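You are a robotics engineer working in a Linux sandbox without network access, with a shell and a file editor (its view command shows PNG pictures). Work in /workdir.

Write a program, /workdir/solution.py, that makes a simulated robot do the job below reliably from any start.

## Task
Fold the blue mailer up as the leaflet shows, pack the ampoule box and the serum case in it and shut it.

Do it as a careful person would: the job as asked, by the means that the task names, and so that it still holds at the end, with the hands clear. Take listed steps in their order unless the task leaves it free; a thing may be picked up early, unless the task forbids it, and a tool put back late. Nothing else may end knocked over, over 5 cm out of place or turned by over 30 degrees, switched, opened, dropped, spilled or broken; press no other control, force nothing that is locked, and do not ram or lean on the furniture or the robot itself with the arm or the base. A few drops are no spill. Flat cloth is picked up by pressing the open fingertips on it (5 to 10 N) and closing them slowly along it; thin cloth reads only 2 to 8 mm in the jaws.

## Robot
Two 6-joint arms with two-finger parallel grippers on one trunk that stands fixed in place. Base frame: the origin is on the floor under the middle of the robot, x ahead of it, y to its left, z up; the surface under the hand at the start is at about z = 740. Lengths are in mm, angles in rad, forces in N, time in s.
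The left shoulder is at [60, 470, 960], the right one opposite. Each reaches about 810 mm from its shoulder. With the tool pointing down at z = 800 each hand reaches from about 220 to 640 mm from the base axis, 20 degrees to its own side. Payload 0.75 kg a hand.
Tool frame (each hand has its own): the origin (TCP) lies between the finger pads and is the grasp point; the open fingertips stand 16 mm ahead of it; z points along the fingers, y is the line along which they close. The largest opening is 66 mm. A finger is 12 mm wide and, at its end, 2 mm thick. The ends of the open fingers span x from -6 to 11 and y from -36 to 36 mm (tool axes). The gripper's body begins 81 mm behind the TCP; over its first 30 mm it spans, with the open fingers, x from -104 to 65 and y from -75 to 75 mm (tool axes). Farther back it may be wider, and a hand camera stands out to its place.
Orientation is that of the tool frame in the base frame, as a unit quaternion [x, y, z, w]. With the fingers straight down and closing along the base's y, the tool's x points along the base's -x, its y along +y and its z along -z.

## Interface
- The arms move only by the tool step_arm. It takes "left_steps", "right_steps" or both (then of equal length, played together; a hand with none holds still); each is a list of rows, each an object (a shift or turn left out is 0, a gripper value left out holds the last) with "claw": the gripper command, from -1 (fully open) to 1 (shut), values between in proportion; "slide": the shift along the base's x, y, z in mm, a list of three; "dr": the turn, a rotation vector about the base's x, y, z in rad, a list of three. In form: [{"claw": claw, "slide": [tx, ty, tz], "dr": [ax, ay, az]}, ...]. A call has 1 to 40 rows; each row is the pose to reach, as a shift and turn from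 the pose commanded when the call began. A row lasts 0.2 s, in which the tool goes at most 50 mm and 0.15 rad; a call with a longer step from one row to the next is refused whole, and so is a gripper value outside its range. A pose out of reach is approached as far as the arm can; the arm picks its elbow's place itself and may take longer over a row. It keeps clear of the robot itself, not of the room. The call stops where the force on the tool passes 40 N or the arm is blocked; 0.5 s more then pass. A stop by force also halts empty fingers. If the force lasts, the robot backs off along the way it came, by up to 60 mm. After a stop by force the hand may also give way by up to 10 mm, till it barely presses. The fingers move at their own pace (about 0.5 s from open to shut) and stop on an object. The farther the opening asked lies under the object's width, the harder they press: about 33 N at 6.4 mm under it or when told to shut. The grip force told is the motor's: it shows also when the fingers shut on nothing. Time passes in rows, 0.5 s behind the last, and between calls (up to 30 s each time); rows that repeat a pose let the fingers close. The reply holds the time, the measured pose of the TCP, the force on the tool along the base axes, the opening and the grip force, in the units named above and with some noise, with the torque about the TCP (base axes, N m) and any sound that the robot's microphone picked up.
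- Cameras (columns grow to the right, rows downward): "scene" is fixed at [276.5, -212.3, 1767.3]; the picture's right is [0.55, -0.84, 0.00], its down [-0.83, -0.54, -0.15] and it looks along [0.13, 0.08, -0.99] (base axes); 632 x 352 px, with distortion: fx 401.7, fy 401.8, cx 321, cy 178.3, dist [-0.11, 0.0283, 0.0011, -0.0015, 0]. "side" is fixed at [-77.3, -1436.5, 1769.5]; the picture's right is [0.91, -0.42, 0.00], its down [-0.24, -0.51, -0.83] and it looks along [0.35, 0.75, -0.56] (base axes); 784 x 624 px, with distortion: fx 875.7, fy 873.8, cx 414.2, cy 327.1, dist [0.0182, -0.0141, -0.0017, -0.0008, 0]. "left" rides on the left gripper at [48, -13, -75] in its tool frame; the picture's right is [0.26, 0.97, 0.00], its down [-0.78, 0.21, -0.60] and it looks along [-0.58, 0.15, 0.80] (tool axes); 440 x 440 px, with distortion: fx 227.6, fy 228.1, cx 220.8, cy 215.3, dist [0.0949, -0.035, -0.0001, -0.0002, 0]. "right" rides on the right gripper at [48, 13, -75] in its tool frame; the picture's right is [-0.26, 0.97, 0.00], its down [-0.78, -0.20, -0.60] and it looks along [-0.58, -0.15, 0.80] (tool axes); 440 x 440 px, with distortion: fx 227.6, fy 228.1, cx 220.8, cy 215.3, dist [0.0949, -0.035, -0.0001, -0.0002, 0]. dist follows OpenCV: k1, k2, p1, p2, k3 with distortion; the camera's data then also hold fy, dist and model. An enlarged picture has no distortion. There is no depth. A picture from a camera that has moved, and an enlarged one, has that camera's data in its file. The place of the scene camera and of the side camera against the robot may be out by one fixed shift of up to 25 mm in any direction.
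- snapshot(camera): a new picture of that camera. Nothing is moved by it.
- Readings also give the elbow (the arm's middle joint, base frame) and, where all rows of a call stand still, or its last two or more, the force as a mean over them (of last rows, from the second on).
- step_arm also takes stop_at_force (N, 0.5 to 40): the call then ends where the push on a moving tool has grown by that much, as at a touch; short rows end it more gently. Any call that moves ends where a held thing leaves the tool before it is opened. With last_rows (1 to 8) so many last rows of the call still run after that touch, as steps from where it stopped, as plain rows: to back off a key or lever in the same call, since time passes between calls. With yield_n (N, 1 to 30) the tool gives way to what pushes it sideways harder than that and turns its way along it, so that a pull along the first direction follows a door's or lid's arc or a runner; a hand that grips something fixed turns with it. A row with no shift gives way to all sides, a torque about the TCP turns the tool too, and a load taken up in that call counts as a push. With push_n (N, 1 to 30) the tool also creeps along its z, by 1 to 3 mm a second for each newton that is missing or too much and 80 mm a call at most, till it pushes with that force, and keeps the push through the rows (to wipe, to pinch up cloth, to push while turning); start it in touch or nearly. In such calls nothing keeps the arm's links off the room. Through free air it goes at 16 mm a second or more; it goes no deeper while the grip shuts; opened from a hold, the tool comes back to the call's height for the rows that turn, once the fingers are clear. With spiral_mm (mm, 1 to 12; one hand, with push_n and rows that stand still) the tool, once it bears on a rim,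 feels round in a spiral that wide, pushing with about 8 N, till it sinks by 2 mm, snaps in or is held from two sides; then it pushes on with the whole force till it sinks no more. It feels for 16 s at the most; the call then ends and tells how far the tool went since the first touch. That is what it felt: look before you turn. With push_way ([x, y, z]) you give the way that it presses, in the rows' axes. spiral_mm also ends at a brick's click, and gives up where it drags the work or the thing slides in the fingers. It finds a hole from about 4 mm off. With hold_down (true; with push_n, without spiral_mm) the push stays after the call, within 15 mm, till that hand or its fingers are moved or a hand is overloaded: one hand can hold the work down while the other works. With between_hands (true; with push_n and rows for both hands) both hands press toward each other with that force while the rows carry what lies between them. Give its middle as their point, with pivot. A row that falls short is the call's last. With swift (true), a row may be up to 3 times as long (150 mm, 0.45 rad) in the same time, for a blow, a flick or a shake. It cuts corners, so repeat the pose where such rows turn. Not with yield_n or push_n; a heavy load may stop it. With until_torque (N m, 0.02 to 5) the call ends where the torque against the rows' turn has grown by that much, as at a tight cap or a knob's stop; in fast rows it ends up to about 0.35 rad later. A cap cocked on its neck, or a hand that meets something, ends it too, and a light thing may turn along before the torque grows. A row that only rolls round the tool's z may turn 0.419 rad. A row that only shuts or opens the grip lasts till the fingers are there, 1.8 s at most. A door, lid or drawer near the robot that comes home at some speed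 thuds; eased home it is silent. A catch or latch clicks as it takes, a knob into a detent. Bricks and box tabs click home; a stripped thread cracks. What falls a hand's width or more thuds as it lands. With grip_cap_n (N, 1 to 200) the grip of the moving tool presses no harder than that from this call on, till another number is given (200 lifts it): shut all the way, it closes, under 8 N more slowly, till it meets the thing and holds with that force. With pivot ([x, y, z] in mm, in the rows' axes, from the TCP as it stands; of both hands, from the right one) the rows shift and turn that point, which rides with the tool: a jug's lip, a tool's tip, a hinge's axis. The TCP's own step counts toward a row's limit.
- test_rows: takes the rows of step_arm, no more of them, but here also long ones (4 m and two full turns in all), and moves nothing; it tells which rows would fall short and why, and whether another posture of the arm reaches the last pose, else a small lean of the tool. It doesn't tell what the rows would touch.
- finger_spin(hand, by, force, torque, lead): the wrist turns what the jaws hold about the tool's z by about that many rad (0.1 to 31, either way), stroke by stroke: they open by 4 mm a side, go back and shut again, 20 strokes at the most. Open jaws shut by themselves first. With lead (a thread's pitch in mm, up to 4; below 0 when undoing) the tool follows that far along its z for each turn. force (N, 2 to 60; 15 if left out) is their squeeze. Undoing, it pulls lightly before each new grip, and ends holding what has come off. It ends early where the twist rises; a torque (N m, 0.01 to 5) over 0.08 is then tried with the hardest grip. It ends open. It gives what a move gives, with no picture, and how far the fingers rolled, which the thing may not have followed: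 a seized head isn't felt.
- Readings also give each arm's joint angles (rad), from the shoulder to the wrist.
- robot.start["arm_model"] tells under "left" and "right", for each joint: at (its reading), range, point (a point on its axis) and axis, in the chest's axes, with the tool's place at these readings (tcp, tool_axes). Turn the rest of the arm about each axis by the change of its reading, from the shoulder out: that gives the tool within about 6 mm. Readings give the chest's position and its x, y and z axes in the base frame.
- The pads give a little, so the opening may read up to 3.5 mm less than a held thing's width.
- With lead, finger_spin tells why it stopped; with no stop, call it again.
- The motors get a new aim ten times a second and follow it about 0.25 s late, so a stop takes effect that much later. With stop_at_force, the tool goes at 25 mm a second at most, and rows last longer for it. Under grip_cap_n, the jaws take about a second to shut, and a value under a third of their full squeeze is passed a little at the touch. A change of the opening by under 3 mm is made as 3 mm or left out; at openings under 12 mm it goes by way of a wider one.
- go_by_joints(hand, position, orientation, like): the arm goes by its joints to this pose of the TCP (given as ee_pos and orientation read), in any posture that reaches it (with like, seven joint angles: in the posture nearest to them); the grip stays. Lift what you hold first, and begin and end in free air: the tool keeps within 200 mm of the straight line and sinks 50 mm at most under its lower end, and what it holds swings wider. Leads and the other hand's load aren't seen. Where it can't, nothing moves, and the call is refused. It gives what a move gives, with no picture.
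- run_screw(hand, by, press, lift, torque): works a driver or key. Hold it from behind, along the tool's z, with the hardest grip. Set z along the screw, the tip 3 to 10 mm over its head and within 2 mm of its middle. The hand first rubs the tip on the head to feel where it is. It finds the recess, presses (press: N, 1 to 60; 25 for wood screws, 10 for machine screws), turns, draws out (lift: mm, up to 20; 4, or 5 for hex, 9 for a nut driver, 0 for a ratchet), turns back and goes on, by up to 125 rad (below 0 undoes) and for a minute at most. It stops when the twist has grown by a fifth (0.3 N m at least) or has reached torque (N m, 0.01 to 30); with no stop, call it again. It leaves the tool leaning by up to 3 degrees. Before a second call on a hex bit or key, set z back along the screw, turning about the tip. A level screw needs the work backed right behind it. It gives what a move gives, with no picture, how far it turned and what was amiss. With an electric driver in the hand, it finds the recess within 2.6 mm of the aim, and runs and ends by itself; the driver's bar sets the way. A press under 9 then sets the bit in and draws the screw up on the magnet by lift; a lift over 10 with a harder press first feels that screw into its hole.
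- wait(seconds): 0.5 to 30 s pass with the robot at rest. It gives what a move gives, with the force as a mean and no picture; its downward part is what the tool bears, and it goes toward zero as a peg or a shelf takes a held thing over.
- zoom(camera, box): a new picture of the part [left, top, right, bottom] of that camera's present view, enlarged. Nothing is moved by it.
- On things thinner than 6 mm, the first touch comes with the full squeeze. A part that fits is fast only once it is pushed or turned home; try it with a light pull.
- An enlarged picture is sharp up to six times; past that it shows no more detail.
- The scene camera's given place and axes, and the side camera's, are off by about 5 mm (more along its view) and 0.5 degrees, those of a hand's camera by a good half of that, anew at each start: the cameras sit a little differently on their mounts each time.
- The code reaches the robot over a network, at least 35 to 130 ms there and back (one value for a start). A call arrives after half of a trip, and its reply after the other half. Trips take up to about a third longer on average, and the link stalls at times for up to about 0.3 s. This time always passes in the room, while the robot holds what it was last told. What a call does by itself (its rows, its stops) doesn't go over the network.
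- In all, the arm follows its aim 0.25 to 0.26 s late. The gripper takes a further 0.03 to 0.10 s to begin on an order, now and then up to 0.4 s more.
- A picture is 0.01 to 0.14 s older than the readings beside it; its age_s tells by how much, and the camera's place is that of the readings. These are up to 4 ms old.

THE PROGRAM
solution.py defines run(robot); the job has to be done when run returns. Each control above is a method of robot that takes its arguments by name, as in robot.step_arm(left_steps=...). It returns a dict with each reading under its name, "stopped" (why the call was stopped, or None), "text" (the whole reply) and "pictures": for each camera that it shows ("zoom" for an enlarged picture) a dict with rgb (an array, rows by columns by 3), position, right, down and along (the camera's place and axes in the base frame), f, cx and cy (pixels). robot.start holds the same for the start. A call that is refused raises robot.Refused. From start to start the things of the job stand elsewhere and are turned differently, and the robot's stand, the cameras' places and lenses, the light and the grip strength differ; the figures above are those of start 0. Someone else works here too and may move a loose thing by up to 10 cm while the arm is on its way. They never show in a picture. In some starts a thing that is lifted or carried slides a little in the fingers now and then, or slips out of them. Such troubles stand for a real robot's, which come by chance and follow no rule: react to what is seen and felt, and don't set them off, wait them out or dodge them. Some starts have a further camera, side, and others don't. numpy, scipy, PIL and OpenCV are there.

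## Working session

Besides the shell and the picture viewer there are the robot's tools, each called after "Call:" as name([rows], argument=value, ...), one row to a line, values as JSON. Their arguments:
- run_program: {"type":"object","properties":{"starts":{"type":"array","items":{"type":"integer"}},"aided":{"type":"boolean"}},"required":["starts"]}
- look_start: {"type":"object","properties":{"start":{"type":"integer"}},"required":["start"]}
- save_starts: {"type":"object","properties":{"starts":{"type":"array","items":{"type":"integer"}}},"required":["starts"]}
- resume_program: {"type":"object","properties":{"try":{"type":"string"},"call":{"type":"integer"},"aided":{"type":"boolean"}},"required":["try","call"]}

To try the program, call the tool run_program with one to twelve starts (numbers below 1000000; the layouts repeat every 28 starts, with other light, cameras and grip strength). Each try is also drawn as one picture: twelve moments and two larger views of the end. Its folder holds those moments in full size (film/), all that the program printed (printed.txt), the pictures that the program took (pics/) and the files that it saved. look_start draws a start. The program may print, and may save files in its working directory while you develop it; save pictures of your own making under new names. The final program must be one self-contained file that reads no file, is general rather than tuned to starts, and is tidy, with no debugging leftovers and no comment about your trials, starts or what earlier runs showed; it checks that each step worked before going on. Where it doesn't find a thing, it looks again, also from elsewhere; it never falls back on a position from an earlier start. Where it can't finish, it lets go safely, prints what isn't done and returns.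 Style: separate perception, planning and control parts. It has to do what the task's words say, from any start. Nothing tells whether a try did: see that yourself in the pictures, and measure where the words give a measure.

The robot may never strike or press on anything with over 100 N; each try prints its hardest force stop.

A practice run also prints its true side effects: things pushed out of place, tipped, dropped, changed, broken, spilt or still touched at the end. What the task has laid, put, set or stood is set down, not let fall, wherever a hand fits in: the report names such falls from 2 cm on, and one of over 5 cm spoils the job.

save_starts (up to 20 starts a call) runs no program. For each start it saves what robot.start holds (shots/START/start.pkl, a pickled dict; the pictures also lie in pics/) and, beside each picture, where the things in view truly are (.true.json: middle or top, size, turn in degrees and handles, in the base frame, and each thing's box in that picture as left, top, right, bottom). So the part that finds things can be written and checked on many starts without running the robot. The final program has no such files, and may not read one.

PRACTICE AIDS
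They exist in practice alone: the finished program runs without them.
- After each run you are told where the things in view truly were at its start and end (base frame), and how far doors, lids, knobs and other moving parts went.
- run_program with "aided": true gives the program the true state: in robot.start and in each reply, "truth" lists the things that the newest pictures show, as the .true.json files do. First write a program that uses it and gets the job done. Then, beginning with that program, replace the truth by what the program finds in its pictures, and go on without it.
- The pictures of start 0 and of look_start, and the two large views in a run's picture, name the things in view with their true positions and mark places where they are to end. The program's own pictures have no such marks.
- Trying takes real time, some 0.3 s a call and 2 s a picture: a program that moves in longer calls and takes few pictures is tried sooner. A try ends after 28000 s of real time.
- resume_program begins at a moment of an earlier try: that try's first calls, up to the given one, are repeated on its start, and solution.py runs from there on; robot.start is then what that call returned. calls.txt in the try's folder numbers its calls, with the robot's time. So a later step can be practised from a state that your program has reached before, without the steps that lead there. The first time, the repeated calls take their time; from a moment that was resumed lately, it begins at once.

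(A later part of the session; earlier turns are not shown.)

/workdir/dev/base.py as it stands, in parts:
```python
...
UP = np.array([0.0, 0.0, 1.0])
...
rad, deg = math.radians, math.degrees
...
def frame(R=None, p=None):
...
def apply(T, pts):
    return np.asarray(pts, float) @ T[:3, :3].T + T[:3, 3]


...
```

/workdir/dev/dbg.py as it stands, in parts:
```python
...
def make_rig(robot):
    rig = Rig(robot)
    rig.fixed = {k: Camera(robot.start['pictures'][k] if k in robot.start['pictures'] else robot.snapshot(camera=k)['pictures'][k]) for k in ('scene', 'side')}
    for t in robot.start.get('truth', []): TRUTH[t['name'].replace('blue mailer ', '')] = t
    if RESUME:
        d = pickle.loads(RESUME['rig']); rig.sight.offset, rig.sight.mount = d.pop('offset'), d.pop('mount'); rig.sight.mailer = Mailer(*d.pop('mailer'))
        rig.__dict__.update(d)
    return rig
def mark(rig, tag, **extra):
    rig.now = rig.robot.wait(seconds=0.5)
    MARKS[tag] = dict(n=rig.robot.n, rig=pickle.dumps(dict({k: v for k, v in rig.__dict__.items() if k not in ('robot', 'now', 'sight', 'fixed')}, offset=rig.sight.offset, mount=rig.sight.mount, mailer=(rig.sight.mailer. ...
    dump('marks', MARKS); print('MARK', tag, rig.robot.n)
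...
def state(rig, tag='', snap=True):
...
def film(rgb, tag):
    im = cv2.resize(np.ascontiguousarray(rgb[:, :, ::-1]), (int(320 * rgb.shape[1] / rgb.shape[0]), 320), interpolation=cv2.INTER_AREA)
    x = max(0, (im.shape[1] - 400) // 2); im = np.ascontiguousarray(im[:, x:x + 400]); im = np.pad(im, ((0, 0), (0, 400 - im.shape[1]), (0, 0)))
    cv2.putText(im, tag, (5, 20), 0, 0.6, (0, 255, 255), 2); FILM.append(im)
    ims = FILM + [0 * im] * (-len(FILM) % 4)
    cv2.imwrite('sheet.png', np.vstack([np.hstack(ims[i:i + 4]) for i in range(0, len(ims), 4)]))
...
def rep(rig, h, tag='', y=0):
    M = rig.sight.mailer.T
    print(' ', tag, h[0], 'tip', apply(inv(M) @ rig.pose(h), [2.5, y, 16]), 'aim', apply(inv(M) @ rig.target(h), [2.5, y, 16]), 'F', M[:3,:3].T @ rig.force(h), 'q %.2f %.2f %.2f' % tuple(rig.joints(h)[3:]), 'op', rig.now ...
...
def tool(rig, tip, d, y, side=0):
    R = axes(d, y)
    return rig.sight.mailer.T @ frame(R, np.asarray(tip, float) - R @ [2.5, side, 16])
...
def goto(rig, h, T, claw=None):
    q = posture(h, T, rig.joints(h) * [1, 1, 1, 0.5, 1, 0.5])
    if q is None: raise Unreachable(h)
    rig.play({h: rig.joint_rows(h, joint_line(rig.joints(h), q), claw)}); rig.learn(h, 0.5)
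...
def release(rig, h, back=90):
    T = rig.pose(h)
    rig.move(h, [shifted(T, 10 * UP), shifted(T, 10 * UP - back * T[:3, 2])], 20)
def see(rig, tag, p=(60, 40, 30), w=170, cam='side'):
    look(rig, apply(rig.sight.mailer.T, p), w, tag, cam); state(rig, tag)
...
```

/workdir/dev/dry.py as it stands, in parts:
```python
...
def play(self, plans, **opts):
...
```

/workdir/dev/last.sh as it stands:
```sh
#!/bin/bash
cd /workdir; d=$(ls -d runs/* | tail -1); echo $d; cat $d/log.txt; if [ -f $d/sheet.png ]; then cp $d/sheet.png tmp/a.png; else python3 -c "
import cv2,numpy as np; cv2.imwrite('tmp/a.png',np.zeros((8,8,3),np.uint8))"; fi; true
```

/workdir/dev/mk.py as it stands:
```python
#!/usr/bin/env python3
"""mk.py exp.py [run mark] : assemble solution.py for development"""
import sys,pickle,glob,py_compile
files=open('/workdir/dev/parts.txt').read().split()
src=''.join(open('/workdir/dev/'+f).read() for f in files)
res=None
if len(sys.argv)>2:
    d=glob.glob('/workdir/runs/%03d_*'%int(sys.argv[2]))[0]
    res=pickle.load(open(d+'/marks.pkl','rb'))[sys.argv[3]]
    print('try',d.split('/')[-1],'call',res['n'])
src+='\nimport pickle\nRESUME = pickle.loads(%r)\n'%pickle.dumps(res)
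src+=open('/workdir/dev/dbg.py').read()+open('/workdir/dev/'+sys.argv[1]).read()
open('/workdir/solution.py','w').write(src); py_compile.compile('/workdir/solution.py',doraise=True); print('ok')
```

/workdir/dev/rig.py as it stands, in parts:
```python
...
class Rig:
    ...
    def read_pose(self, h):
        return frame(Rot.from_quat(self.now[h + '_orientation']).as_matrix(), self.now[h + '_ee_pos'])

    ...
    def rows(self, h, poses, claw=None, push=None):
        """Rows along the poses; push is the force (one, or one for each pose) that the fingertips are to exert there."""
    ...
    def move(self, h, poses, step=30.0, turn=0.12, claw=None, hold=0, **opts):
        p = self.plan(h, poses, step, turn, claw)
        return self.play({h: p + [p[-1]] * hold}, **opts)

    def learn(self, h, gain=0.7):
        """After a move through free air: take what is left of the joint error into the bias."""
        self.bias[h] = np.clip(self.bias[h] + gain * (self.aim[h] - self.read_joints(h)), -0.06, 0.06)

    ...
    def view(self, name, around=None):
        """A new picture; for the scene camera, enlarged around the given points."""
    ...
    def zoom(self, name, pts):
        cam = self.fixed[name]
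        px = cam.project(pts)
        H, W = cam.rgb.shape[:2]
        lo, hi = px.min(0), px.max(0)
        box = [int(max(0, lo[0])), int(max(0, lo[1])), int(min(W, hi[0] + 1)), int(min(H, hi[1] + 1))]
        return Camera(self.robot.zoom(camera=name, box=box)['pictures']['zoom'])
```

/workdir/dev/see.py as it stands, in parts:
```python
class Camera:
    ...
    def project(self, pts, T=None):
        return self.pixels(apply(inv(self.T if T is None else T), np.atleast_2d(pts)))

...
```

View /workdir/tmp/leaf.png

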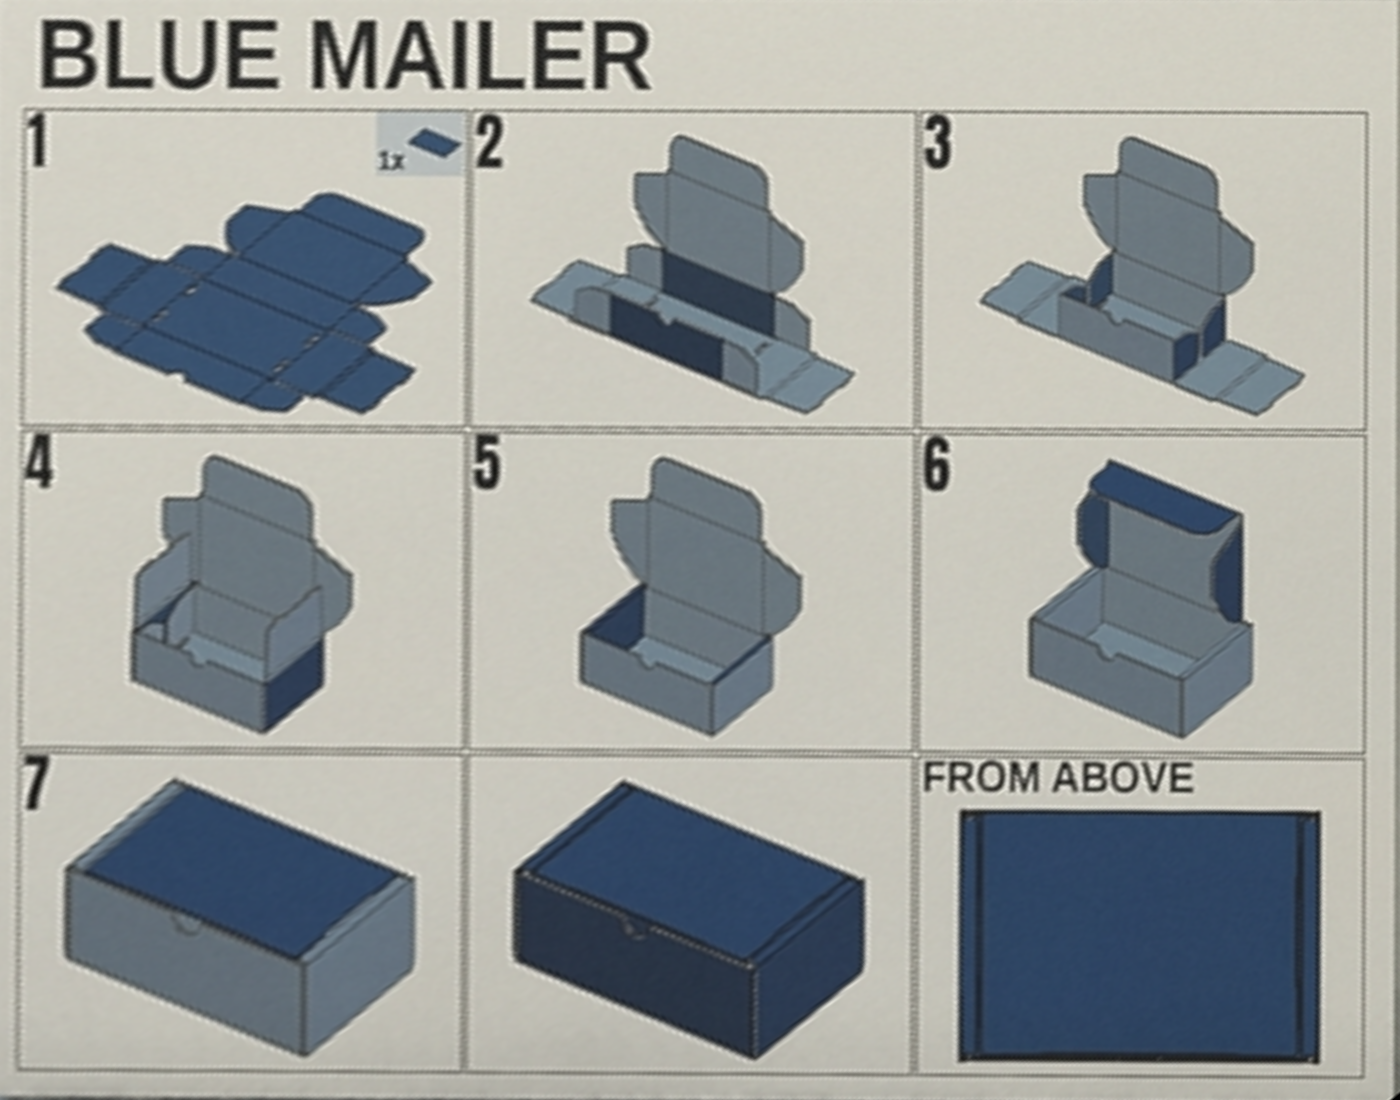

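```bash
cd /workdir/dev; cat > lib1.py <<'EOF'

class Crease:
    """Geometry of a fold in the mailer's frame."""
    def __init__(self, rig, hinge, out, flip=1):
        self.rig, self.hinge, self.out, self.flip = rig, np.array(hinge, float), np.array(out, float), flip
        self.MR = rig.sight.mailer.T[:3, :3]
    def radial(self, a):
        return self.out * math.cos(rad(a)) + UP * math.sin(rad(a))
    def at(self, a, r, n=0):
        return self.hinge + self.radial(a) * r + self.radial(a - 90) * n
    def pose(self, tip, tilt, op=66):
        d = -self.out * math.sin(rad(tilt)) - UP * math.cos(rad(tilt))
        return tool(self.rig, tip, d, -self.out * self.flip, -op / 2 * self.flip)
def claw(op): return 1 - op / 33
def lift(rig, h, c, r, top=30, tilt=5, F=7, grip=0, come=True, away=True):
    P = lambda a, r, dz=0: c.pose(c.at(a, r) + UP * dz, tilt)
    if come:
        goto(rig, h, P(0, r + 15, 80), claw=-1)
    rig.move(h, P(0, r + 6, 10), 15); rig.learn(h)
    rig.play({h: rig.rows(h, [P(0, r + 3, 4), P(0, r + 2, 0), P(0, r + 2, -1.5), P(0, r + 2, -1.5)], push=np.outer([0, 0, .5, 1], -UP * 4))}); rep(rig, h, 'down', -33 * c.flip)
    a0 = deg(grip / r); r0 = r * math.cos(rad(a0))
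    rig.play({h: rig.rows(h, [P(0, r0 + 1, -1.5), P(0, r0, -1.5), P(0, r0, -1.5), P(0, r0, -1.5)], push=np.outer([0.3, 0.7, 1, 1], -c.MR @ c.out * F) - np.outer([.7, .4, .3, .2], UP * 4))}); rep(rig, h, 'in', -33 * c.flip)
    A = np.arange(a0, top + 1, 4)
    rig.play({h: rig.rows(h, [P(a, r, -grip) for a in A], push=[-c.MR @ c.radial(min(a, 20)) * F * np.interp(a, [35, 60], [1, 0.1]) for a in A])}); rep(rig, h, 'up', -33 * c.flip)
    state(rig, 'lifted')
    if away:
        rig.move(h, P(top, r + 20), 8); state(rig, 'rest')
EOF
cat > e12.py <<'EOF'
def main(robot):
    rig = make_rig(robot); S = rig.sight
    h = 'right'
    release(rig, h, 50)
    c = Crease(rig, [60, -59, 1.5], [0, -1, 0], -1)
    lift(rig, h, c, 62, 28)
    lift(rig, h, c, 62, 58, F=5, grip=9, come=False, away=False); see(rig, '58', (40, -40, 30))
    rig.move(h, [c.pose(c.at(90, 42, 1.5), 5)], 8); see(rig, '90', (40, -40, 30))
    A = np.arange(95, 171, 7.5); O = np.interp(A, [95, 130], [60, 22])
    rig.play({h: rig.rows(h, [c.pose(c.at(a, 45, 2), 8, o) for a, o in zip(A, O)], claw=[claw(o) for o in O])}); rep(rig, h, 'over'); see(rig, '170', (40, -40, 30))
    rig.move(h, [c.pose(c.at(a, 45, 2), 8, 22) for a in (150, 130)] + [c.pose(c.at(120, 110), 8, 22)]); see(rig, 'rest', (40, -40, 30))
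    mark(rig, 'front')
    P = lambda a, r=48: c.pose(c.at(a, r, -4), 0, 0)
    rig.move(h, P(115, 100), claw=1, hold=2)
    for a in (70, 45, 20, 0):
        rig.move(h, [P(115)] + [P(b) for b in np.arange(110, a - 1, -5)], 10); state(rig, 'back %d' % a)
        rig.move(h, [P(b) for b in np.arange(a, 116, 10)], 10); state(rig, 'rest')
EOF
sed -i "s#open('/workdir/dev/dbg.py').read()+#open('/workdir/dev/dbg.py').read()+open('/workdir/dev/lib1.py').read()+#" mk.py
python3 mk.py e12.py 19 lifted && python3 dry.py
```

```text
try 019_start1 call 112
ok
   !! ['right'] line [794, 780, 583] ['hands 30.58', 'stand 9.47']
   !! ['right'] line [794, 781] ['hands 24.79', 'stand 5.43']
   down r q [1.04, 0.52, 1.96, -0.13, 0.63, -0.43]
   !! ['right'] line [794, 783] ['hands 16.37', 'stand 9.10']
   in r q [1.01, 0.51, 1.95, -0.14, 0.63, -0.43]
   !! ['right'] line [794, 785] ['hands 16.54']
   up r q [1.0, 0.45, 1.93, -0.13, 0.71, -0.47]
   !! ['right'] line [795, 780, 583] ['hands 30.58', 'stand 9.47']
   !! ['right'] line [795, 781] ['hands 24.79', 'stand 5.43']
   down r q [1.04, 0.52, 1.96, -0.13, 0.63, -0.43]
   !! ['right'] line [795, 783] ['hands 17.77', 'stand 9.04']
   in r q [1.02, 0.51, 1.95, -0.14, 0.63, -0.44]
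   !! ['right'] line [795, 785] ['hands 17.95', 'stand 14.65']
   up r q [0.97, 0.44, 1.88, -0.11, 0.77, -0.52]
   !! ['right'] line [796, 583] ['hands 12.87']
   !! ['right'] line [798] ['hands 1.27']
   over r q [0.88, 0.58, 1.77, -0.17, 0.71, -0.56]
   !! ['right'] line [799, 583] ['hands 2.59']
   !! ['right'] line [802, 583] ['hands 3.28']
   !! ['right'] line [804, 583] ['hands 2.07']
   !! ['right'] line [805, 583] ['hands 13.22']
   !! ['right'] line [804, 583] ['hands 9.97']
   !! ['right'] line [805, 583] ['hands 9.97']
   !! ['right'] line [804, 583] ['hands 9.97']
   !! ['right'] line [805, 583] ['hands 13.22']
   !! ['right'] line [804, 583] ['hands 9.97', 'stand 7.50']
   !! ['right'] line [805, 583] ['hands 13.22', 'stand 7.50']
```

```bash
cd /workdir/dev; sed -i 's/\[60, -59, 1.5\], \[0, -1, 0\], -1/[70, -59, 1.5], [0, -1, 0], 1/' e12.py; python3 mk.py e12.py 19 lifted && python3 dry.py
```

```text
try 019_start1 call 112
ok
   !! ['right'] line [794, 780, 583] ['stand 9.47']
   !! ['right'] line [794, 781] ['stand 5.46']
   down r q [1.02, 0.49, 2.02, -0.13, 0.6, 2.7]
   !! ['right'] line [794, 783] ['stand 8.89']
   in r q [0.99, 0.48, 2.0, -0.15, 0.6, 2.69]
   up r q [0.98, 0.42, 1.99, -0.13, 0.69, 2.66]
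   !! ['right'] line [795, 780, 583] ['stand 9.47']
   !! ['right'] line [795, 781] ['stand 5.46']
   down r q [1.02, 0.49, 2.02, -0.13, 0.6, 2.7]
   !! ['right'] line [795, 783] ['stand 8.87']
   in r q [1.0, 0.49, 2.0, -0.14, 0.6, 2.69]
   !! ['right'] line [795, 785] ['stand 14.25']
   up r q [0.95, 0.41, 1.93, -0.11, 0.75, 2.6]
   !! ['right'] line [796, 583] ['hands 29.64']
   !! ['right'] line [798] ['hands 22.91']
   over r q [0.86, 0.56, 1.82, -0.17, 0.68, 2.56]
   !! ['right'] line [799, 583] ['hands 24.60']
   !! ['right'] line [804, 583] ['hands 27.55']
   !! ['right'] line [805, 583] ['hands 30.40']
   !! ['right'] line [804, 583] ['hands 28.47']
   !! ['right'] line [805, 583] ['hands 28.47']
   !! ['right'] line [804, 583] ['hands 28.47']
   !! ['right'] line [805, 583] ['hands 30.40']
   !! ['right'] line [804, 583] ['hands 28.47', 'stand 7.50']
   !! ['right'] line [805, 583] ['hands 30.40', 'stand 7.50']
```

Call:
resume_program(try="019_start1", call=112, aided=true)

```text
start 1: the program ran to its end; ended at 223 s after 75 calls; force stops 0; side effects: trial box is still touched; picture: runs/020_start1/film.png
truly, at the start (base frame, mm): blue mailer middle [380.0, -159.0, 741.0], turned -94.0 degrees; ampoule box middle [359.0, 198.0, 749.0], turned 43.0 degrees; blue mailer inside top [384.0, -160.0, 743.0], turned -94.0 degrees; serum case middle [412.0, -496.0, 749.0], turned 93.0 degrees; blue mailer left inner wall middle [392.0, 31.0, 741.0], turned to 0.0 degrees (shut 90.0, open 0.0); blue mailer left wall top middle [390.0, -2.0, 741.0], turned to 0.0 degrees (shut 90.0, open 0.0); blue mailer left outer wall middle [388.0, -36.0, 741.0], turned to -0.0 degrees (shut 90.0, open 0.0); blue mailer left front ear middle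 [299.0, -38.0, 741.0], turned to -0.0 degrees (shut 90.0, open 0.0); blue mailer right inner wall middle [367.0, -350.0, 741.0], turned to 0.0 degrees (shut 90.0, open 0.0); blue mailer right wall top middle [369.0, -317.0, 741.0], turned to 0.0 degrees (shut 90.0, open 0.0); blue mailer left back ear middle [475.0, -49.0, 741.0], turned to 0.0 degrees (shut 90.0, open 0.0); blue mailer right outer wall middle [372.0, -283.0, 741.0], turned to -0.0 degrees (shut 90.0, open 0.0); blue mailer right back ear middle [460.0, -281.0, 741.0], turned to 0.0 degrees (shut 90.0, open 0.0); blue mailer right front ear middle [284.0, -269.0, 741.0], turned to -0.0 degrees (shut 90.0, open 0.0); blue mailer front wall middle [291.0, -154.0, 741.0], turned to 0.0 degrees (shut 90.0, open 0.0); blue mailer back wall middle [469.0, -165.0, 741.0], turned to -0.0 degrees (shut 90.0, open 0.0)
truly, at the end (base frame, mm): blue mailer middle [368.0, -81.0, 741.0], turned -90.0 degrees; ampoule box middle [359.0, 198.0, 749.0], turned 43.0 degrees; serum case middle [412.0, -496.0, 749.0], turned 93.0 degrees; blue mailer back wall middle [457.0, -81.0, 742.0], turned to 0.0 degrees (shut 90.0, open 0.0); blue mailer left back ear middle [456.0, 35.0, 742.0], turned to 0.0 degrees (shut 90.0, open 0.0); blue mailer left outer wall middle [367.0, 43.0, 742.0], turned to 0.0 degrees (shut 90.0, open 0.0); blue mailer right front ear middle [280.0, -198.0, 742.0], turned to 0.7 degrees (shut 90.0, open 0.0); blue mailer right outer wall middle [368.0, -205.0, 742.0], turned to 0.1 degrees (shut 90.0, open 0.0); blue mailer front wall middle [278.0, -82.0, 742.0], turned to 0.9 degrees (shut 90.0, open 0.0); blue mailer right wall top middle [368.0, -239.0, 742.0], turned to 4.9 degrees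 (shut 90.0, open 0.0); blue mailer left wall top middle [367.0, 76.0, 742.0], turned to 0.5 degrees (shut 90.0, open 0.0); blue mailer right inner wall middle [368.0, -272.0, 747.0], turned to 4.7 degrees (shut 90.0, open 0.0); blue mailer left front ear middle [279.0, 35.0, 742.0], turned to 0.0 degrees (shut 90.0, open 0.0); blue mailer left inner wall middle [367.0, 110.0, 742.0], turned to -0.0 degrees (shut 90.0, open 0.0); blue mailer lid middle [545.0, -81.0, 742.0], turned to -0.0 degrees (shut 90.0, open 0.0); blue mailer right back ear middle [456.0, -197.0, 742.0], turned to 0.2 degrees (shut 90.0, open 0.0)
truly, parts that move: blue mailer left inner wall turns from 90 (shut) to 0 (open) degrees: 0 at the start, 0 to 0 on the way, -0 at the end; blue mailer left wall top turns from 90 (shut) to 0 (open) degrees: 0 at the start, 0 to 0.6 on the way, 0.5 at the end; blue mailer left outer wall turns from 90 (shut) to 0 (open) degrees: -0 at the start, -0 to -0 on the way, 0 at the end; blue mailer left front ear turns from 90 (shut) to 0 (open) degrees: -0 at the start, -0 to -0 on the way, 0 at the end; blue mailer right inner wall turns from 90 (shut) to 0 (open) degrees: 0 at the start, 0 to 19.8 on the way, 4.7 at the end; blue mailer right wall top turns from 90 (shut) to 0 (open) degrees: 0 at the start, 0 to 20.2 on the way, 4.9 at the end; blue mailer left back ear turns from 90 (shut) to 0 (open) degrees: 0 at the start, 0 to 0 on the way, 0 at the end; blue mailer right outer wall turns from 90 (shut) to 0 (open) degrees: -0 at the start, -0 to 3.2 on the way, 0.1 at the end
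```

```bash
/workdir/dev/last.sh
```

```text
runs/020_start1
  down r tip [  70.3 -124.     1.5] aim [  72.2 -124.4   -2.7] F [ 2.6 -2.  17. ] q -0.13 0.60 2.70 op 66.0  
  in r tip [  70.7 -117.5    2.1] aim [  70.5 -111.6    1.5] F [ 6.5 -8.9 -2.4] q -0.15 0.60 2.69 op 66.0  
  up r tip [  71.7 -106.6   28.3] aim [  71.9 -105.2   30.7] F [ 0.5 -1.7 -6.1] q -0.13 0.69 2.66 op 65.8  
[lifted] t=174 ([368.0, -82.0, 741.0], -90.0, 0) FW=1 RIW=5 RWT=5
[rest] t=176 ([368.0, -82.0, 741.0], -90.0, 0) FW=1 RWT=5
  down r tip [  68.5 -122.     1.8] aim [  72.2 -124.4   -2.7] F [-1.6  0.6 13.8] q -0.13 0.60 2.70 op 65.8  
  in r tip [  67.8 -115.6    3.4] aim [  70.5 -113.7    0.9] F [ 6.1 -6.5 -3.2] q -0.14 0.60 2.69 op 66.0  
  up r tip [ 68.6 -93.   44.5] aim [ 70.4 -91.9  44.1] F [ 1.8 -0.7 -5.9] q -0.11 0.75 2.60 op 65.8  
[lifted] t=183 ([368.0, -82.0, 741.0], -90.0, 0) FW=1 RIW=5 RWT=5
[58] t=183 ([368.0, -82.0, 741.0], -90.0, 0) FW=1 RIW=5 RWT=5
[90] t=185 ([368.0, -82.0, 741.0], -90.0, 0) FW=1 RIW=5 RWT=5
  over r tip [68.4 -3.5 14.4] aim [70.  -4.1 12.8] F [ 6.4 -5.8  3.2] q -0.17 0.68 2.56 op 21.8  
[170] t=188 ([368.0, -82.0, 741.0], -90.0, 0) FW=1 RIW=5 RWT=5
[rest] t=190 ([368.0, -82.0, 741.0], -90.0, 0) FW=1 RWT=5
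MARK front 154
[back 70] t=197 ([368.0, -82.0, 741.0], -90.0, 0) FW=1 RIW=5 RWT=5
[rest] t=199 ([368.0, -82.0, 741.0], -90.0, 0) FW=1 RIW=5 RWT=5
[back 45] t=203 ([368.0, -81.0, 741.0], -90.0, 0) FW=1 RWT=5
[rest] t=205 ([368.0, -81.0, 741.0], -90.0, 0) FW=1 RIW=5 RWT=5
[back 20] t=210 ([368.0, -81.0, 741.0], -90.0, 0) FW=1 RWT=5
[rest] t=213 ([368.0, -81.0, 741.0], -90.0, 0) FW=1 RIW=5 RWT=5
[back 0] t=219 ([368.0, -81.0, 741.0], -90.0, 0) RWT=5
[rest] t=222 ([368.0, -81.0, 741.0], -90.0, 0) RIW=5 RWT=5
```

View /workdir/tmp/a.png

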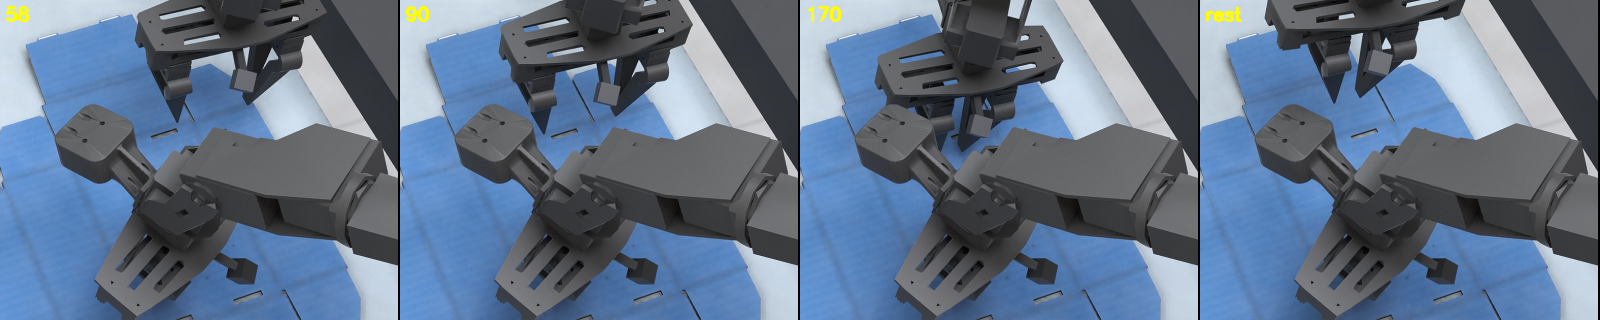

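```bash
cd /workdir/runs/020_start1; ls; head -c 1500 printed.txt; echo; tail -48 calls.txt | cut -c1-220 | head -16; cat ../019_start1/log.txt | cut -c1-170
```

```text
calls.txt
film
film.png
log.txt
marks.pkl
pics
printed.txt
sheet.png
solution.py

140 185.4 s zoom
141 185.5 s snapshot
142 185.6 s snapshot
143 185.7 s snapshot
144 188.5 s step_arm
145 188.6 s zoom
146 188.7 s snapshot
147 188.8 s snapshot
148 188.9 s snapshot
149 190.5 s step_arm
150 190.6 s zoom
151 190.7 s snapshot
152 190.8 s snapshot
153 190.9 s snapshot
154 192.0 s wait
155 193.4 s step_arm
  down r tip [147.3  85.    1.8] aim [149.7  82.4  -4.2] F [-0.3  1.7 14.4] q 0.21 0.77 0.39 op 66.0  
  in r tip [144.8  86.7   2.5] aim [137.   82.3   1.1] F [ 9.3 -3.6 -3.3] q 0.23 0.76 0.40 op 66.0  
  up r tip [144.2  86.   12.4] aim [135.5  81.9  16.4] F [ 5.   1.3 -5.7] q 0.22 0.80 0.41 op 66.0  
   want [143.9  85.   16. ]
[] t=131 ([368.0, -83.0, 741.0], -90.0, 0) RBE=11
  up r tip [124.7  80.4  34.9] aim [124.4  81.   38.4] F [ 0.7 -1.1 -5.2] q 0.20 0.87 0.46 op 65.8  
   want [129.4  85.   41.1]
[] t=134 ([368.0, -83.0, 741.0], -90.0, 0) 
[rest] t=135 ([368.0, -83.0, 741.0], -90.0, 0) 
  down r tip [148.  -84.7   1.5] aim [149.6 -86.5  -2.3] F [ 7.6 -2.5 19.4] q 1.16 0.36 -0.40 op 65.5  
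  in r tip [140.8 -83.9   3.8] aim [139.8 -86.4   2.3] F [ 5.3 -1.3 -2.1] q 1.17 0.37 -0.40 op 66.0  
  up r tip [137.4 -87.   16.7] aim [138.8 -86.6  17.5] F [ 0.9 -0.9 -5.1] q 1.04 0.39 -0.25 op 65.8  
   want [143.9 -85.   16. ]
[] t=144 ([366.0, -82.0, 741.0], -91.0, 0) 
  up r tip [126.5 -88.2  39.6] aim [127.4 -87.6  39.8] F [ 1.5 -1.3 -6.1] q 0.85 0.43 -0.01 op 65.8  
   want [129.4 -85.   41.1]
[] t=147 ([366.0, -82.0, 741.0], -91.0, 0) 
[rest] t=148 ([366.0, -82.0, 741.0], -91.0, 0) 
  down r tip [222.5   0.8   0.9] aim [224.8  -2.1  -2.4] F [ 1.7  0.  18.1] q 0.14 0.57 0.42 op 66.0  
  in r tip [218.2   1.8   1.7] aim [212.8  -0.1   1.4] F [11.5 -4.6 -1.3] q 0.15 0.56 0.42 op 66.0  
  up r tip [217.9   0.9  14.1] aim [211.2  -0.9  17.8] F [ 7.1 -0.2 -6.8] q 0.14 0.61 0.44 op 66.0  
   want [219.4   0.   17.2]
[] t=156 ([366.0, -82.0, 741.0], -91.0, 0) RIW=3 ROW=3 RWT=4
  up r tip [205.1   0.2  40. ] aim [198.7  -2.8  42.2] F [ 6.9 -0.5 -2.8] q 0.12 0.71 0.50 op 66.0  
   want [203.8   0.   44.3]
[] t=159 ([365.0, -81.0, 741.0], -91.0, 0) RIW=20 RWT=20
[rest] t=160 ([365.0, -81.0, 741.0], -91.0, 0) RIW=5 RWT=5
MARK lifted 112
```

```bash
cd /workdir/dev; cat >> lib1.py <<'EOF'
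def tipshot(rig, h, side, tag, w=40):
    c = rig.view(h).cam
    p = c.project(apply(rig.read_pose(h), [2.5, side * rig.now[h + '_opening'] / 2, 16]))[0]
    z = rig.robot.zoom(camera=h, box=[int(p[0] - w * 1.25), int(p[1] - w), int(p[0] + w * 1.25), int(p[1] + w)])
    film(z['pictures']['zoom']['rgb'], tag)
EOF
cat > e13.py <<'EOF'
def main(robot):
    rig = make_rig(robot); S = rig.sight
    h = 'right'
    release(rig, h, 50)
    c = Crease(rig, [70, -58, 1.5], [0, -1, 0], 1); r = 62
    P = lambda a, r, dz=0: c.pose(c.at(a, r) + UP * dz, 5)
    goto(rig, h, P(0, r + 15, 80), claw=-1)
    def down(g):
        rig.move(h, P(0, r + g + 2, 10), 15, claw=-1); rig.learn(h)
        rig.play({h: rig.rows(h, [P(0, r + g, 4), P(0, r + g, 0), P(0, r + g, -1.5), P(0, r + g, -1.5)], push=np.outer([0, 0, .5, 1], -UP * 3))}); rep(rig, h, 'down', -33)
    down(3); tipshot(rig, h, -1, 'down')
    F = 3.5
    rig.play({h: rig.rows(h, [P(0, r + 1, -1.5), P(0, r, -1.5), P(0, r, -1.5), P(0, r, -1.5)], push=np.outer([0.3, 0.7, 1, 1], -c.MR @ c.out * F) - np.outer([.7, .4, .3, .2], UP * 3))}); rep(rig, h, 'in', -33); tipshot(rig, h, -1, 'in')
    for a in (2, 5, 8, 11, 15, 20):
        rig.play({h: rig.rows(h, [P(a, r)], push=[-c.MR @ c.radial(a) * F])}); rep(rig, h, 'up', -33); tipshot(rig, h, -1, str(a)); state(rig)
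    rig.move(h, P(15, r + 15), 8); state(rig, 'rest')
    down(3)
    rig.play({h: rig.rows(h, [P(0, r + 3, -1.5)] * 3, claw=1)}, grip_cap_n=2); rep(rig, h, 'cap', -33); tipshot(rig, h, -1, 'cap'); print(rig.now['right_finger_force'])
    for dz in (1, 4, 8, 12, 18, 24, 30):
        rig.play({h: rig.rows(h, [P(0, r + 3, dz)])}); rep(rig, h, 'up', -rig.now['right_opening'] / 2); tipshot(rig, h, -1, str(dz)); state(rig); print(rig.now['right_finger_force'])
EOF
python3 mk.py e13.py 19 lifted
```

```text
try 019_start1 call 112
ok
```

Call:
resume_program(try="019_start1", call=112, aided=true)

```text
start 1: the program ran to its end; ended at 197 s after 98 calls; force stops 0; side effects: trial box is still touched; picture: runs/021_start1/film.png
truly, at the start (base frame, mm): blue mailer middle [380.0, -159.0, 741.0], turned -94.0 degrees; ampoule box middle [359.0, 198.0, 749.0], turned 43.0 degrees; blue mailer inside top [384.0, -160.0, 743.0], turned -94.0 degrees; serum case middle [412.0, -496.0, 749.0], turned 93.0 degrees; blue mailer left inner wall middle [392.0, 31.0, 741.0], turned to 0.0 degrees (shut 90.0, open 0.0); blue mailer left wall top middle [390.0, -2.0, 741.0], turned to 0.0 degrees (shut 90.0, open 0.0); blue mailer left outer wall middle [388.0, -36.0, 741.0], turned to -0.0 degrees (shut 90.0, open 0.0); blue mailer left front ear middle [299.0, -38.0, 741.0], turned to -0.0 degrees (shut 90.0, open 0.0); blue mailer right inner wall middle [367.0, -350.0, 741.0], turned to 0.0 degrees (shut 90.0, open 0.0); blue mailer right wall top middle [369.0, -317.0, 741.0], turned to 0.0 degrees (shut 90.0, open 0.0); blue mailer left back ear middle [475.0, -49.0, 741.0], turned to 0.0 degrees (shut 90.0, open 0.0); blue mailer right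 outer wall middle [372.0, -283.0, 741.0], turned to -0.0 degrees (shut 90.0, open 0.0); blue mailer right back ear middle [460.0, -281.0, 741.0], turned to 0.0 degrees (shut 90.0, open 0.0); blue mailer right front ear middle [284.0, -269.0, 741.0], turned to -0.0 degrees (shut 90.0, open 0.0); blue mailer front wall middle [291.0, -154.0, 741.0], turned to 0.0 degrees (shut 90.0, open 0.0); blue mailer back wall middle [469.0, -165.0, 741.0], turned to -0.0 degrees (shut 90.0, open 0.0)
truly, at the end (base frame, mm): blue mailer middle [368.0, -82.0, 741.0], turned -90.0 degrees; ampoule box middle [359.0, 198.0, 749.0], turned 43.0 degrees; blue mailer inside top [372.0, -82.0, 743.0], turned -90.0 degrees; serum case middle [412.0, -496.0, 749.0], turned 93.0 degrees; blue mailer right front ear middle [280.0, -198.0, 742.0], turned to 0.7 degrees (shut 90.0, open 0.0); blue mailer back wall middle [457.0, -82.0, 742.0], turned to 0.0 degrees (shut 90.0, open 0.0); blue mailer left back ear middle [456.0, 35.0, 742.0], turned to 0.0 degrees (shut 90.0, open 0.0); blue mailer left outer wall middle [367.0, 42.0, 741.0], turned to 0.0 degrees (shut 90.0, open 0.0); blue mailer front wall middle [278.0, -82.0, 742.0], turned to 0.9 degrees (shut 90.0, open 0.0); blue mailer left wall top middle [367.0, 76.0, 742.0], turned to 0.5 degrees (shut 90.0, open 0.0); blue mailer right outer wall middle [368.0, -206.0, 742.0], turned to 0.1 degrees (shut 90.0, open 0.0); blue mailer right wall top middle [368.0, -239.0, 742.0], turned to 4.9 degrees (shut 90.0, open 0.0); blue mailer left front ear middle [279.0, 34.0, 742.0], turned to 0.0 degrees (shut 90.0, open 0.0); blue mailer left inner wall middle [367.0, 110.0, 742.0], turned to -0.0 degrees (shut 90.0, open 0.0);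 blue mailer lid middle [545.0, -81.0, 742.0], turned to -0.0 degrees (shut 90.0, open 0.0); blue mailer left lid wing middle [546.0, 23.0, 742.0], turned to 0.0 degrees (shut 90.0, open 0.0)
truly, parts that move: blue mailer left inner wall turns from 90 (shut) to 0 (open) degrees: 0 at the start, 0 to 0 on the way, -0 at the end; blue mailer left wall top turns from 90 (shut) to 0 (open) degrees: 0 at the start, 0 to 0.6 on the way, 0.5 at the end; blue mailer left outer wall turns from 90 (shut) to 0 (open) degrees: -0 at the start, -0 to -0 on the way, 0 at the end; blue mailer left front ear turns from 90 (shut) to 0 (open) degrees: -0 at the start, -0 to -0 on the way, 0 at the end; blue mailer right inner wall turns from 90 (shut) to 0 (open) degrees: 0 at the start, 0 to 4.7 on the way, 4.7 at the end; blue mailer right wall top turns from 90 (shut) to 0 (open) degrees: 0 at the start, 0 to 4.9 on the way, 4.9 at the end; blue mailer left back ear turns from 90 (shut) to 0 (open) degrees: 0 at the start, 0 to 0 on the way, 0 at the end; blue mailer right outer wall turns from 90 (shut) to 0 (open) degrees: -0 at the start, -0 to 0.1 on the way, 0.1 at the end
```

```bash
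/workdir/dev/last.sh
```

```text
runs/021_start1
  down r tip [  67.9 -121.3    1.9] aim [  71.6 -124.1   -2. ] F [ 3.5 -2.7 12.2] q -0.13 0.60 2.70 op 66.0  
  in r tip [  68.6 -118.     2.4] aim [  70.4 -115.4    0.6] F [ 6.  -8.7  0.8] q -0.14 0.60 2.69 op 66.0  
  up r tip [  69.  -117.1    2.8] aim [  70.1 -115.2    4.6] F [-0.3 -2.  -7.2] q -0.14 0.61 2.69 op 66.0  
[] t=173 ([367.0, -81.0, 741.0], -91.0, 0) RIW=5 RWT=5
  up r tip [  69.6 -117.3    4.6] aim [  70.3 -115.     7.7] F [-0.4 -3.4 -6.9] q -0.13 0.62 2.68 op 66.0  
[] t=174 ([367.0, -81.0, 741.0], -91.0, 0) FW=3 RIW=5 RWT=5
  up r tip [  68.7 -117.1    7.6] aim [  70.4 -114.7   10.8] F [ 0.1 -1.4 -6.3] q -0.13 0.63 2.68 op 66.0  
[] t=176 ([367.0, -81.0, 741.0], -91.0, 0) RIW=5 RWT=5
  up r tip [  68.7 -114.5   12.8] aim [  70.5 -114.3   13.8] F [ 1.8 -1.1 -5.3] q -0.13 0.64 2.68 op 65.8  
[] t=177 ([367.0, -81.0, 741.0], -91.0, 0) RIW=5 RWT=5
  up r tip [  69.4 -112.8   16.8] aim [  70.7 -113.5   17.9] F [ 1.5 -1.9 -5.5] q -0.13 0.65 2.67 op 65.8  
[] t=179 ([367.0, -81.0, 741.0], -91.0, 0) RIW=5 RWT=5
  up r tip [  69.8 -111.1   22.1] aim [  70.8 -112.    22.8] F [ 1.  -0.4 -6. ] q -0.13 0.67 2.67 op 65.8  
[] t=180 ([367.0, -81.0, 741.0], -91.0, 0) RIW=5 RWT=5
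[rest] t=182 ([367.0, -81.0, 741.0], -91.0, 0) RWT=5
  down r tip [  69.4 -121.4    1.8] aim [  71.6 -124.1   -2. ] F [ 5.7 -4.2 13.9] q -0.13 0.60 2.70 op 66.0  
  cap r tip [  67.9 -121.5    1.8] aim [  70. -123.    0.] F [ 0.5 -2.4 -2.4] q -0.13 0.60 2.70 op 56.2  
2.0
  up r tip [  68.9 -115.5    2.9] aim [  70.  -116.1    3.1] F [-1.4 -1.4 -6.3] q -0.13 0.61 2.70 op 52.2  
[] t=187 ([368.0, -82.0, 741.0], -90.0, 0) FW=1 RIW=5 RWT=5
1.5
  up r tip [  69.2 -115.5    4. ] aim [  70.  -116.1    6.1] F [-1.7 -0.8 -7. ] q -0.13 0.62 2.69 op 52.2  
[] t=189 ([368.0, -82.0, 741.0], -90.0, 0) FW=3 RIW=5 RWT=5
1.1
  up r tip [  68.1 -109.4   10.5] aim [  70.  -110.    10.6] F [-0.4  0.8 -4.5] q -0.13 0.63 2.69 op 40.0  
[] t=190 ([368.0, -82.0, 741.0], -90.0, 0) RWT=5
0.0
  up r tip [ 67.6 -98.   15.2] aim [ 70.  -99.6  15.5] F [-1.1  1.1 -5.8] q -0.12 0.64 2.69 op 19.0  
[] t=192 ([368.0, -82.0, 741.0], -90.0, 0) RWT=5
0.0
  up r tip [ 68.7 -88.6  22. ] aim [ 70.  -90.1  22.4] F [-0.5  0.9 -5.5] q -0.12 0.65 2.69 op 0.0  
[] t=193 ([368.0, -82.0, 741.0], -90.0, 0) RWT=5
12.8
  up r tip [ 68.6 -88.4  27.4] aim [ 70.  -90.1  28.4] F [-1.1  0.7 -6.6] q -0.12 0.67 2.68 op 0.0  
[] t=195 ([368.0, -82.0, 741.0], -90.0, 0) RWT=5
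13.1
  up r tip [ 69.3 -89.2  34.5] aim [ 70.  -90.1  34.4] F [-0.6  0.5 -6.2] q -0.12 0.69 2.68 op 0.0  
[] t=196 ([368.0, -82.0, 741.0], -90.0, 0) RWT=5
13.6
```

View /workdir/tmp/a.png

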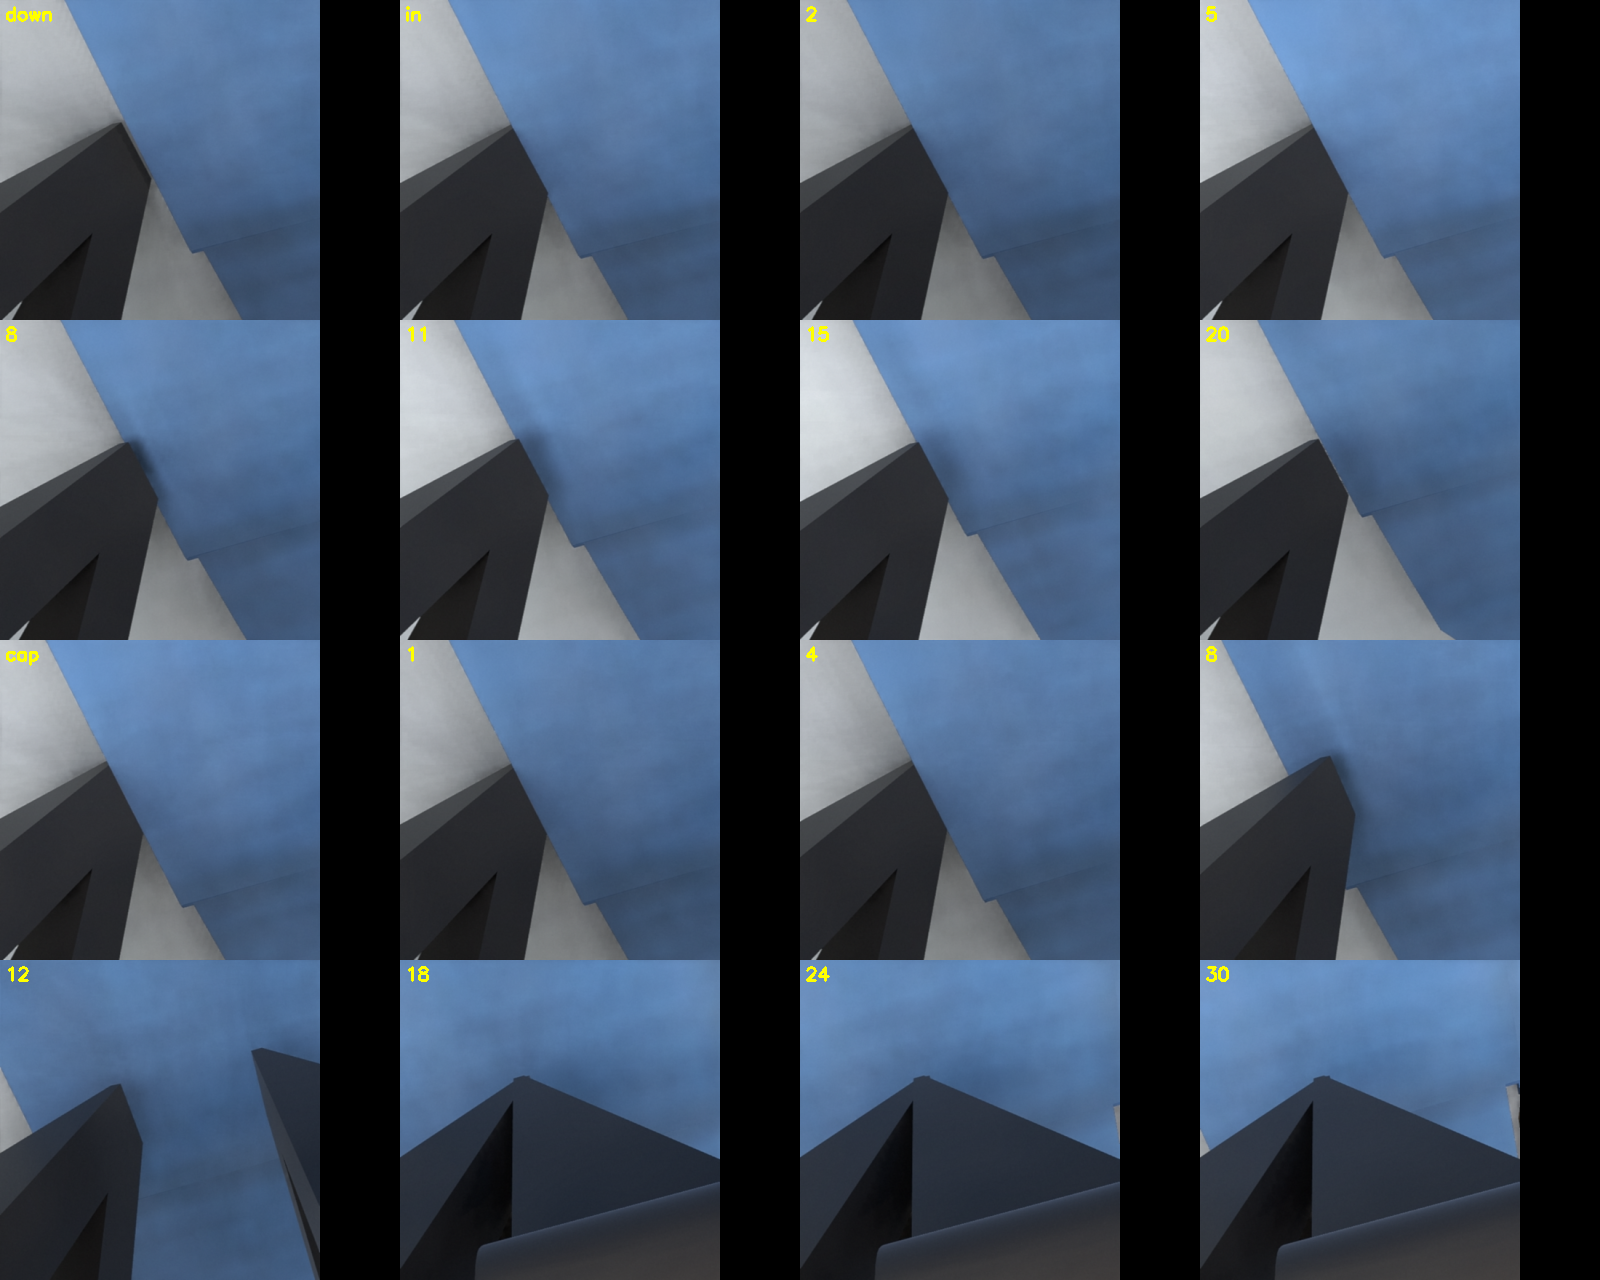

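```bash
cd /workdir/dev; cat > e14.py <<'EOF'
def main(robot):
    rig = make_rig(robot); S = rig.sight
    h = 'right'
    release(rig, h, 50)
    c = Crease(rig, [70, -58, 1.5], [0, -1, 0], 1); r = 62
    P = lambda a, r, dz=0: c.pose(c.at(a, r) + UP * dz, 5)
    goto(rig, h, P(0, r + 15, 80), claw=-1)
    def down(g):
        rig.move(h, P(0, r + g + 2, 10), 15, claw=-1, hold=2); rig.learn(h)
        rig.play({h: rig.rows(h, [P(0, r + g, 4), P(0, r + g, 0), P(0, r + g, -1.5), P(0, r + g, -1.5)])}); rep(rig, h, 'down', -33)
    def tell(tag):
        rep(rig, h, tag, -rig.now['right_opening'] / 2); print('    grip', rig.now['right_finger_force']); state(rig); tipshot(rig, h, -1, tag)
    for cap in (5, 9):
        down(4)
        rig.play({h: rig.rows(h, [P(0, r + 4, -1.5)] * 3, claw=1)}, grip_cap_n=cap); tell('cap')
        for A in ((2, 4, 6, 8), (10, 13, 16), (20, 24, 28)):
            rig.play({h: rig.rows(h, [P(a, r + 4) for a in A])}); tell(str(A[-1]))
        rig.move(h, P(28, r + 20), 8, claw=-1); state(rig, 'rest')
EOF
python3 mk.py e14.py 19 lifted
```

```text
try 019_start1 call 112
ok
```

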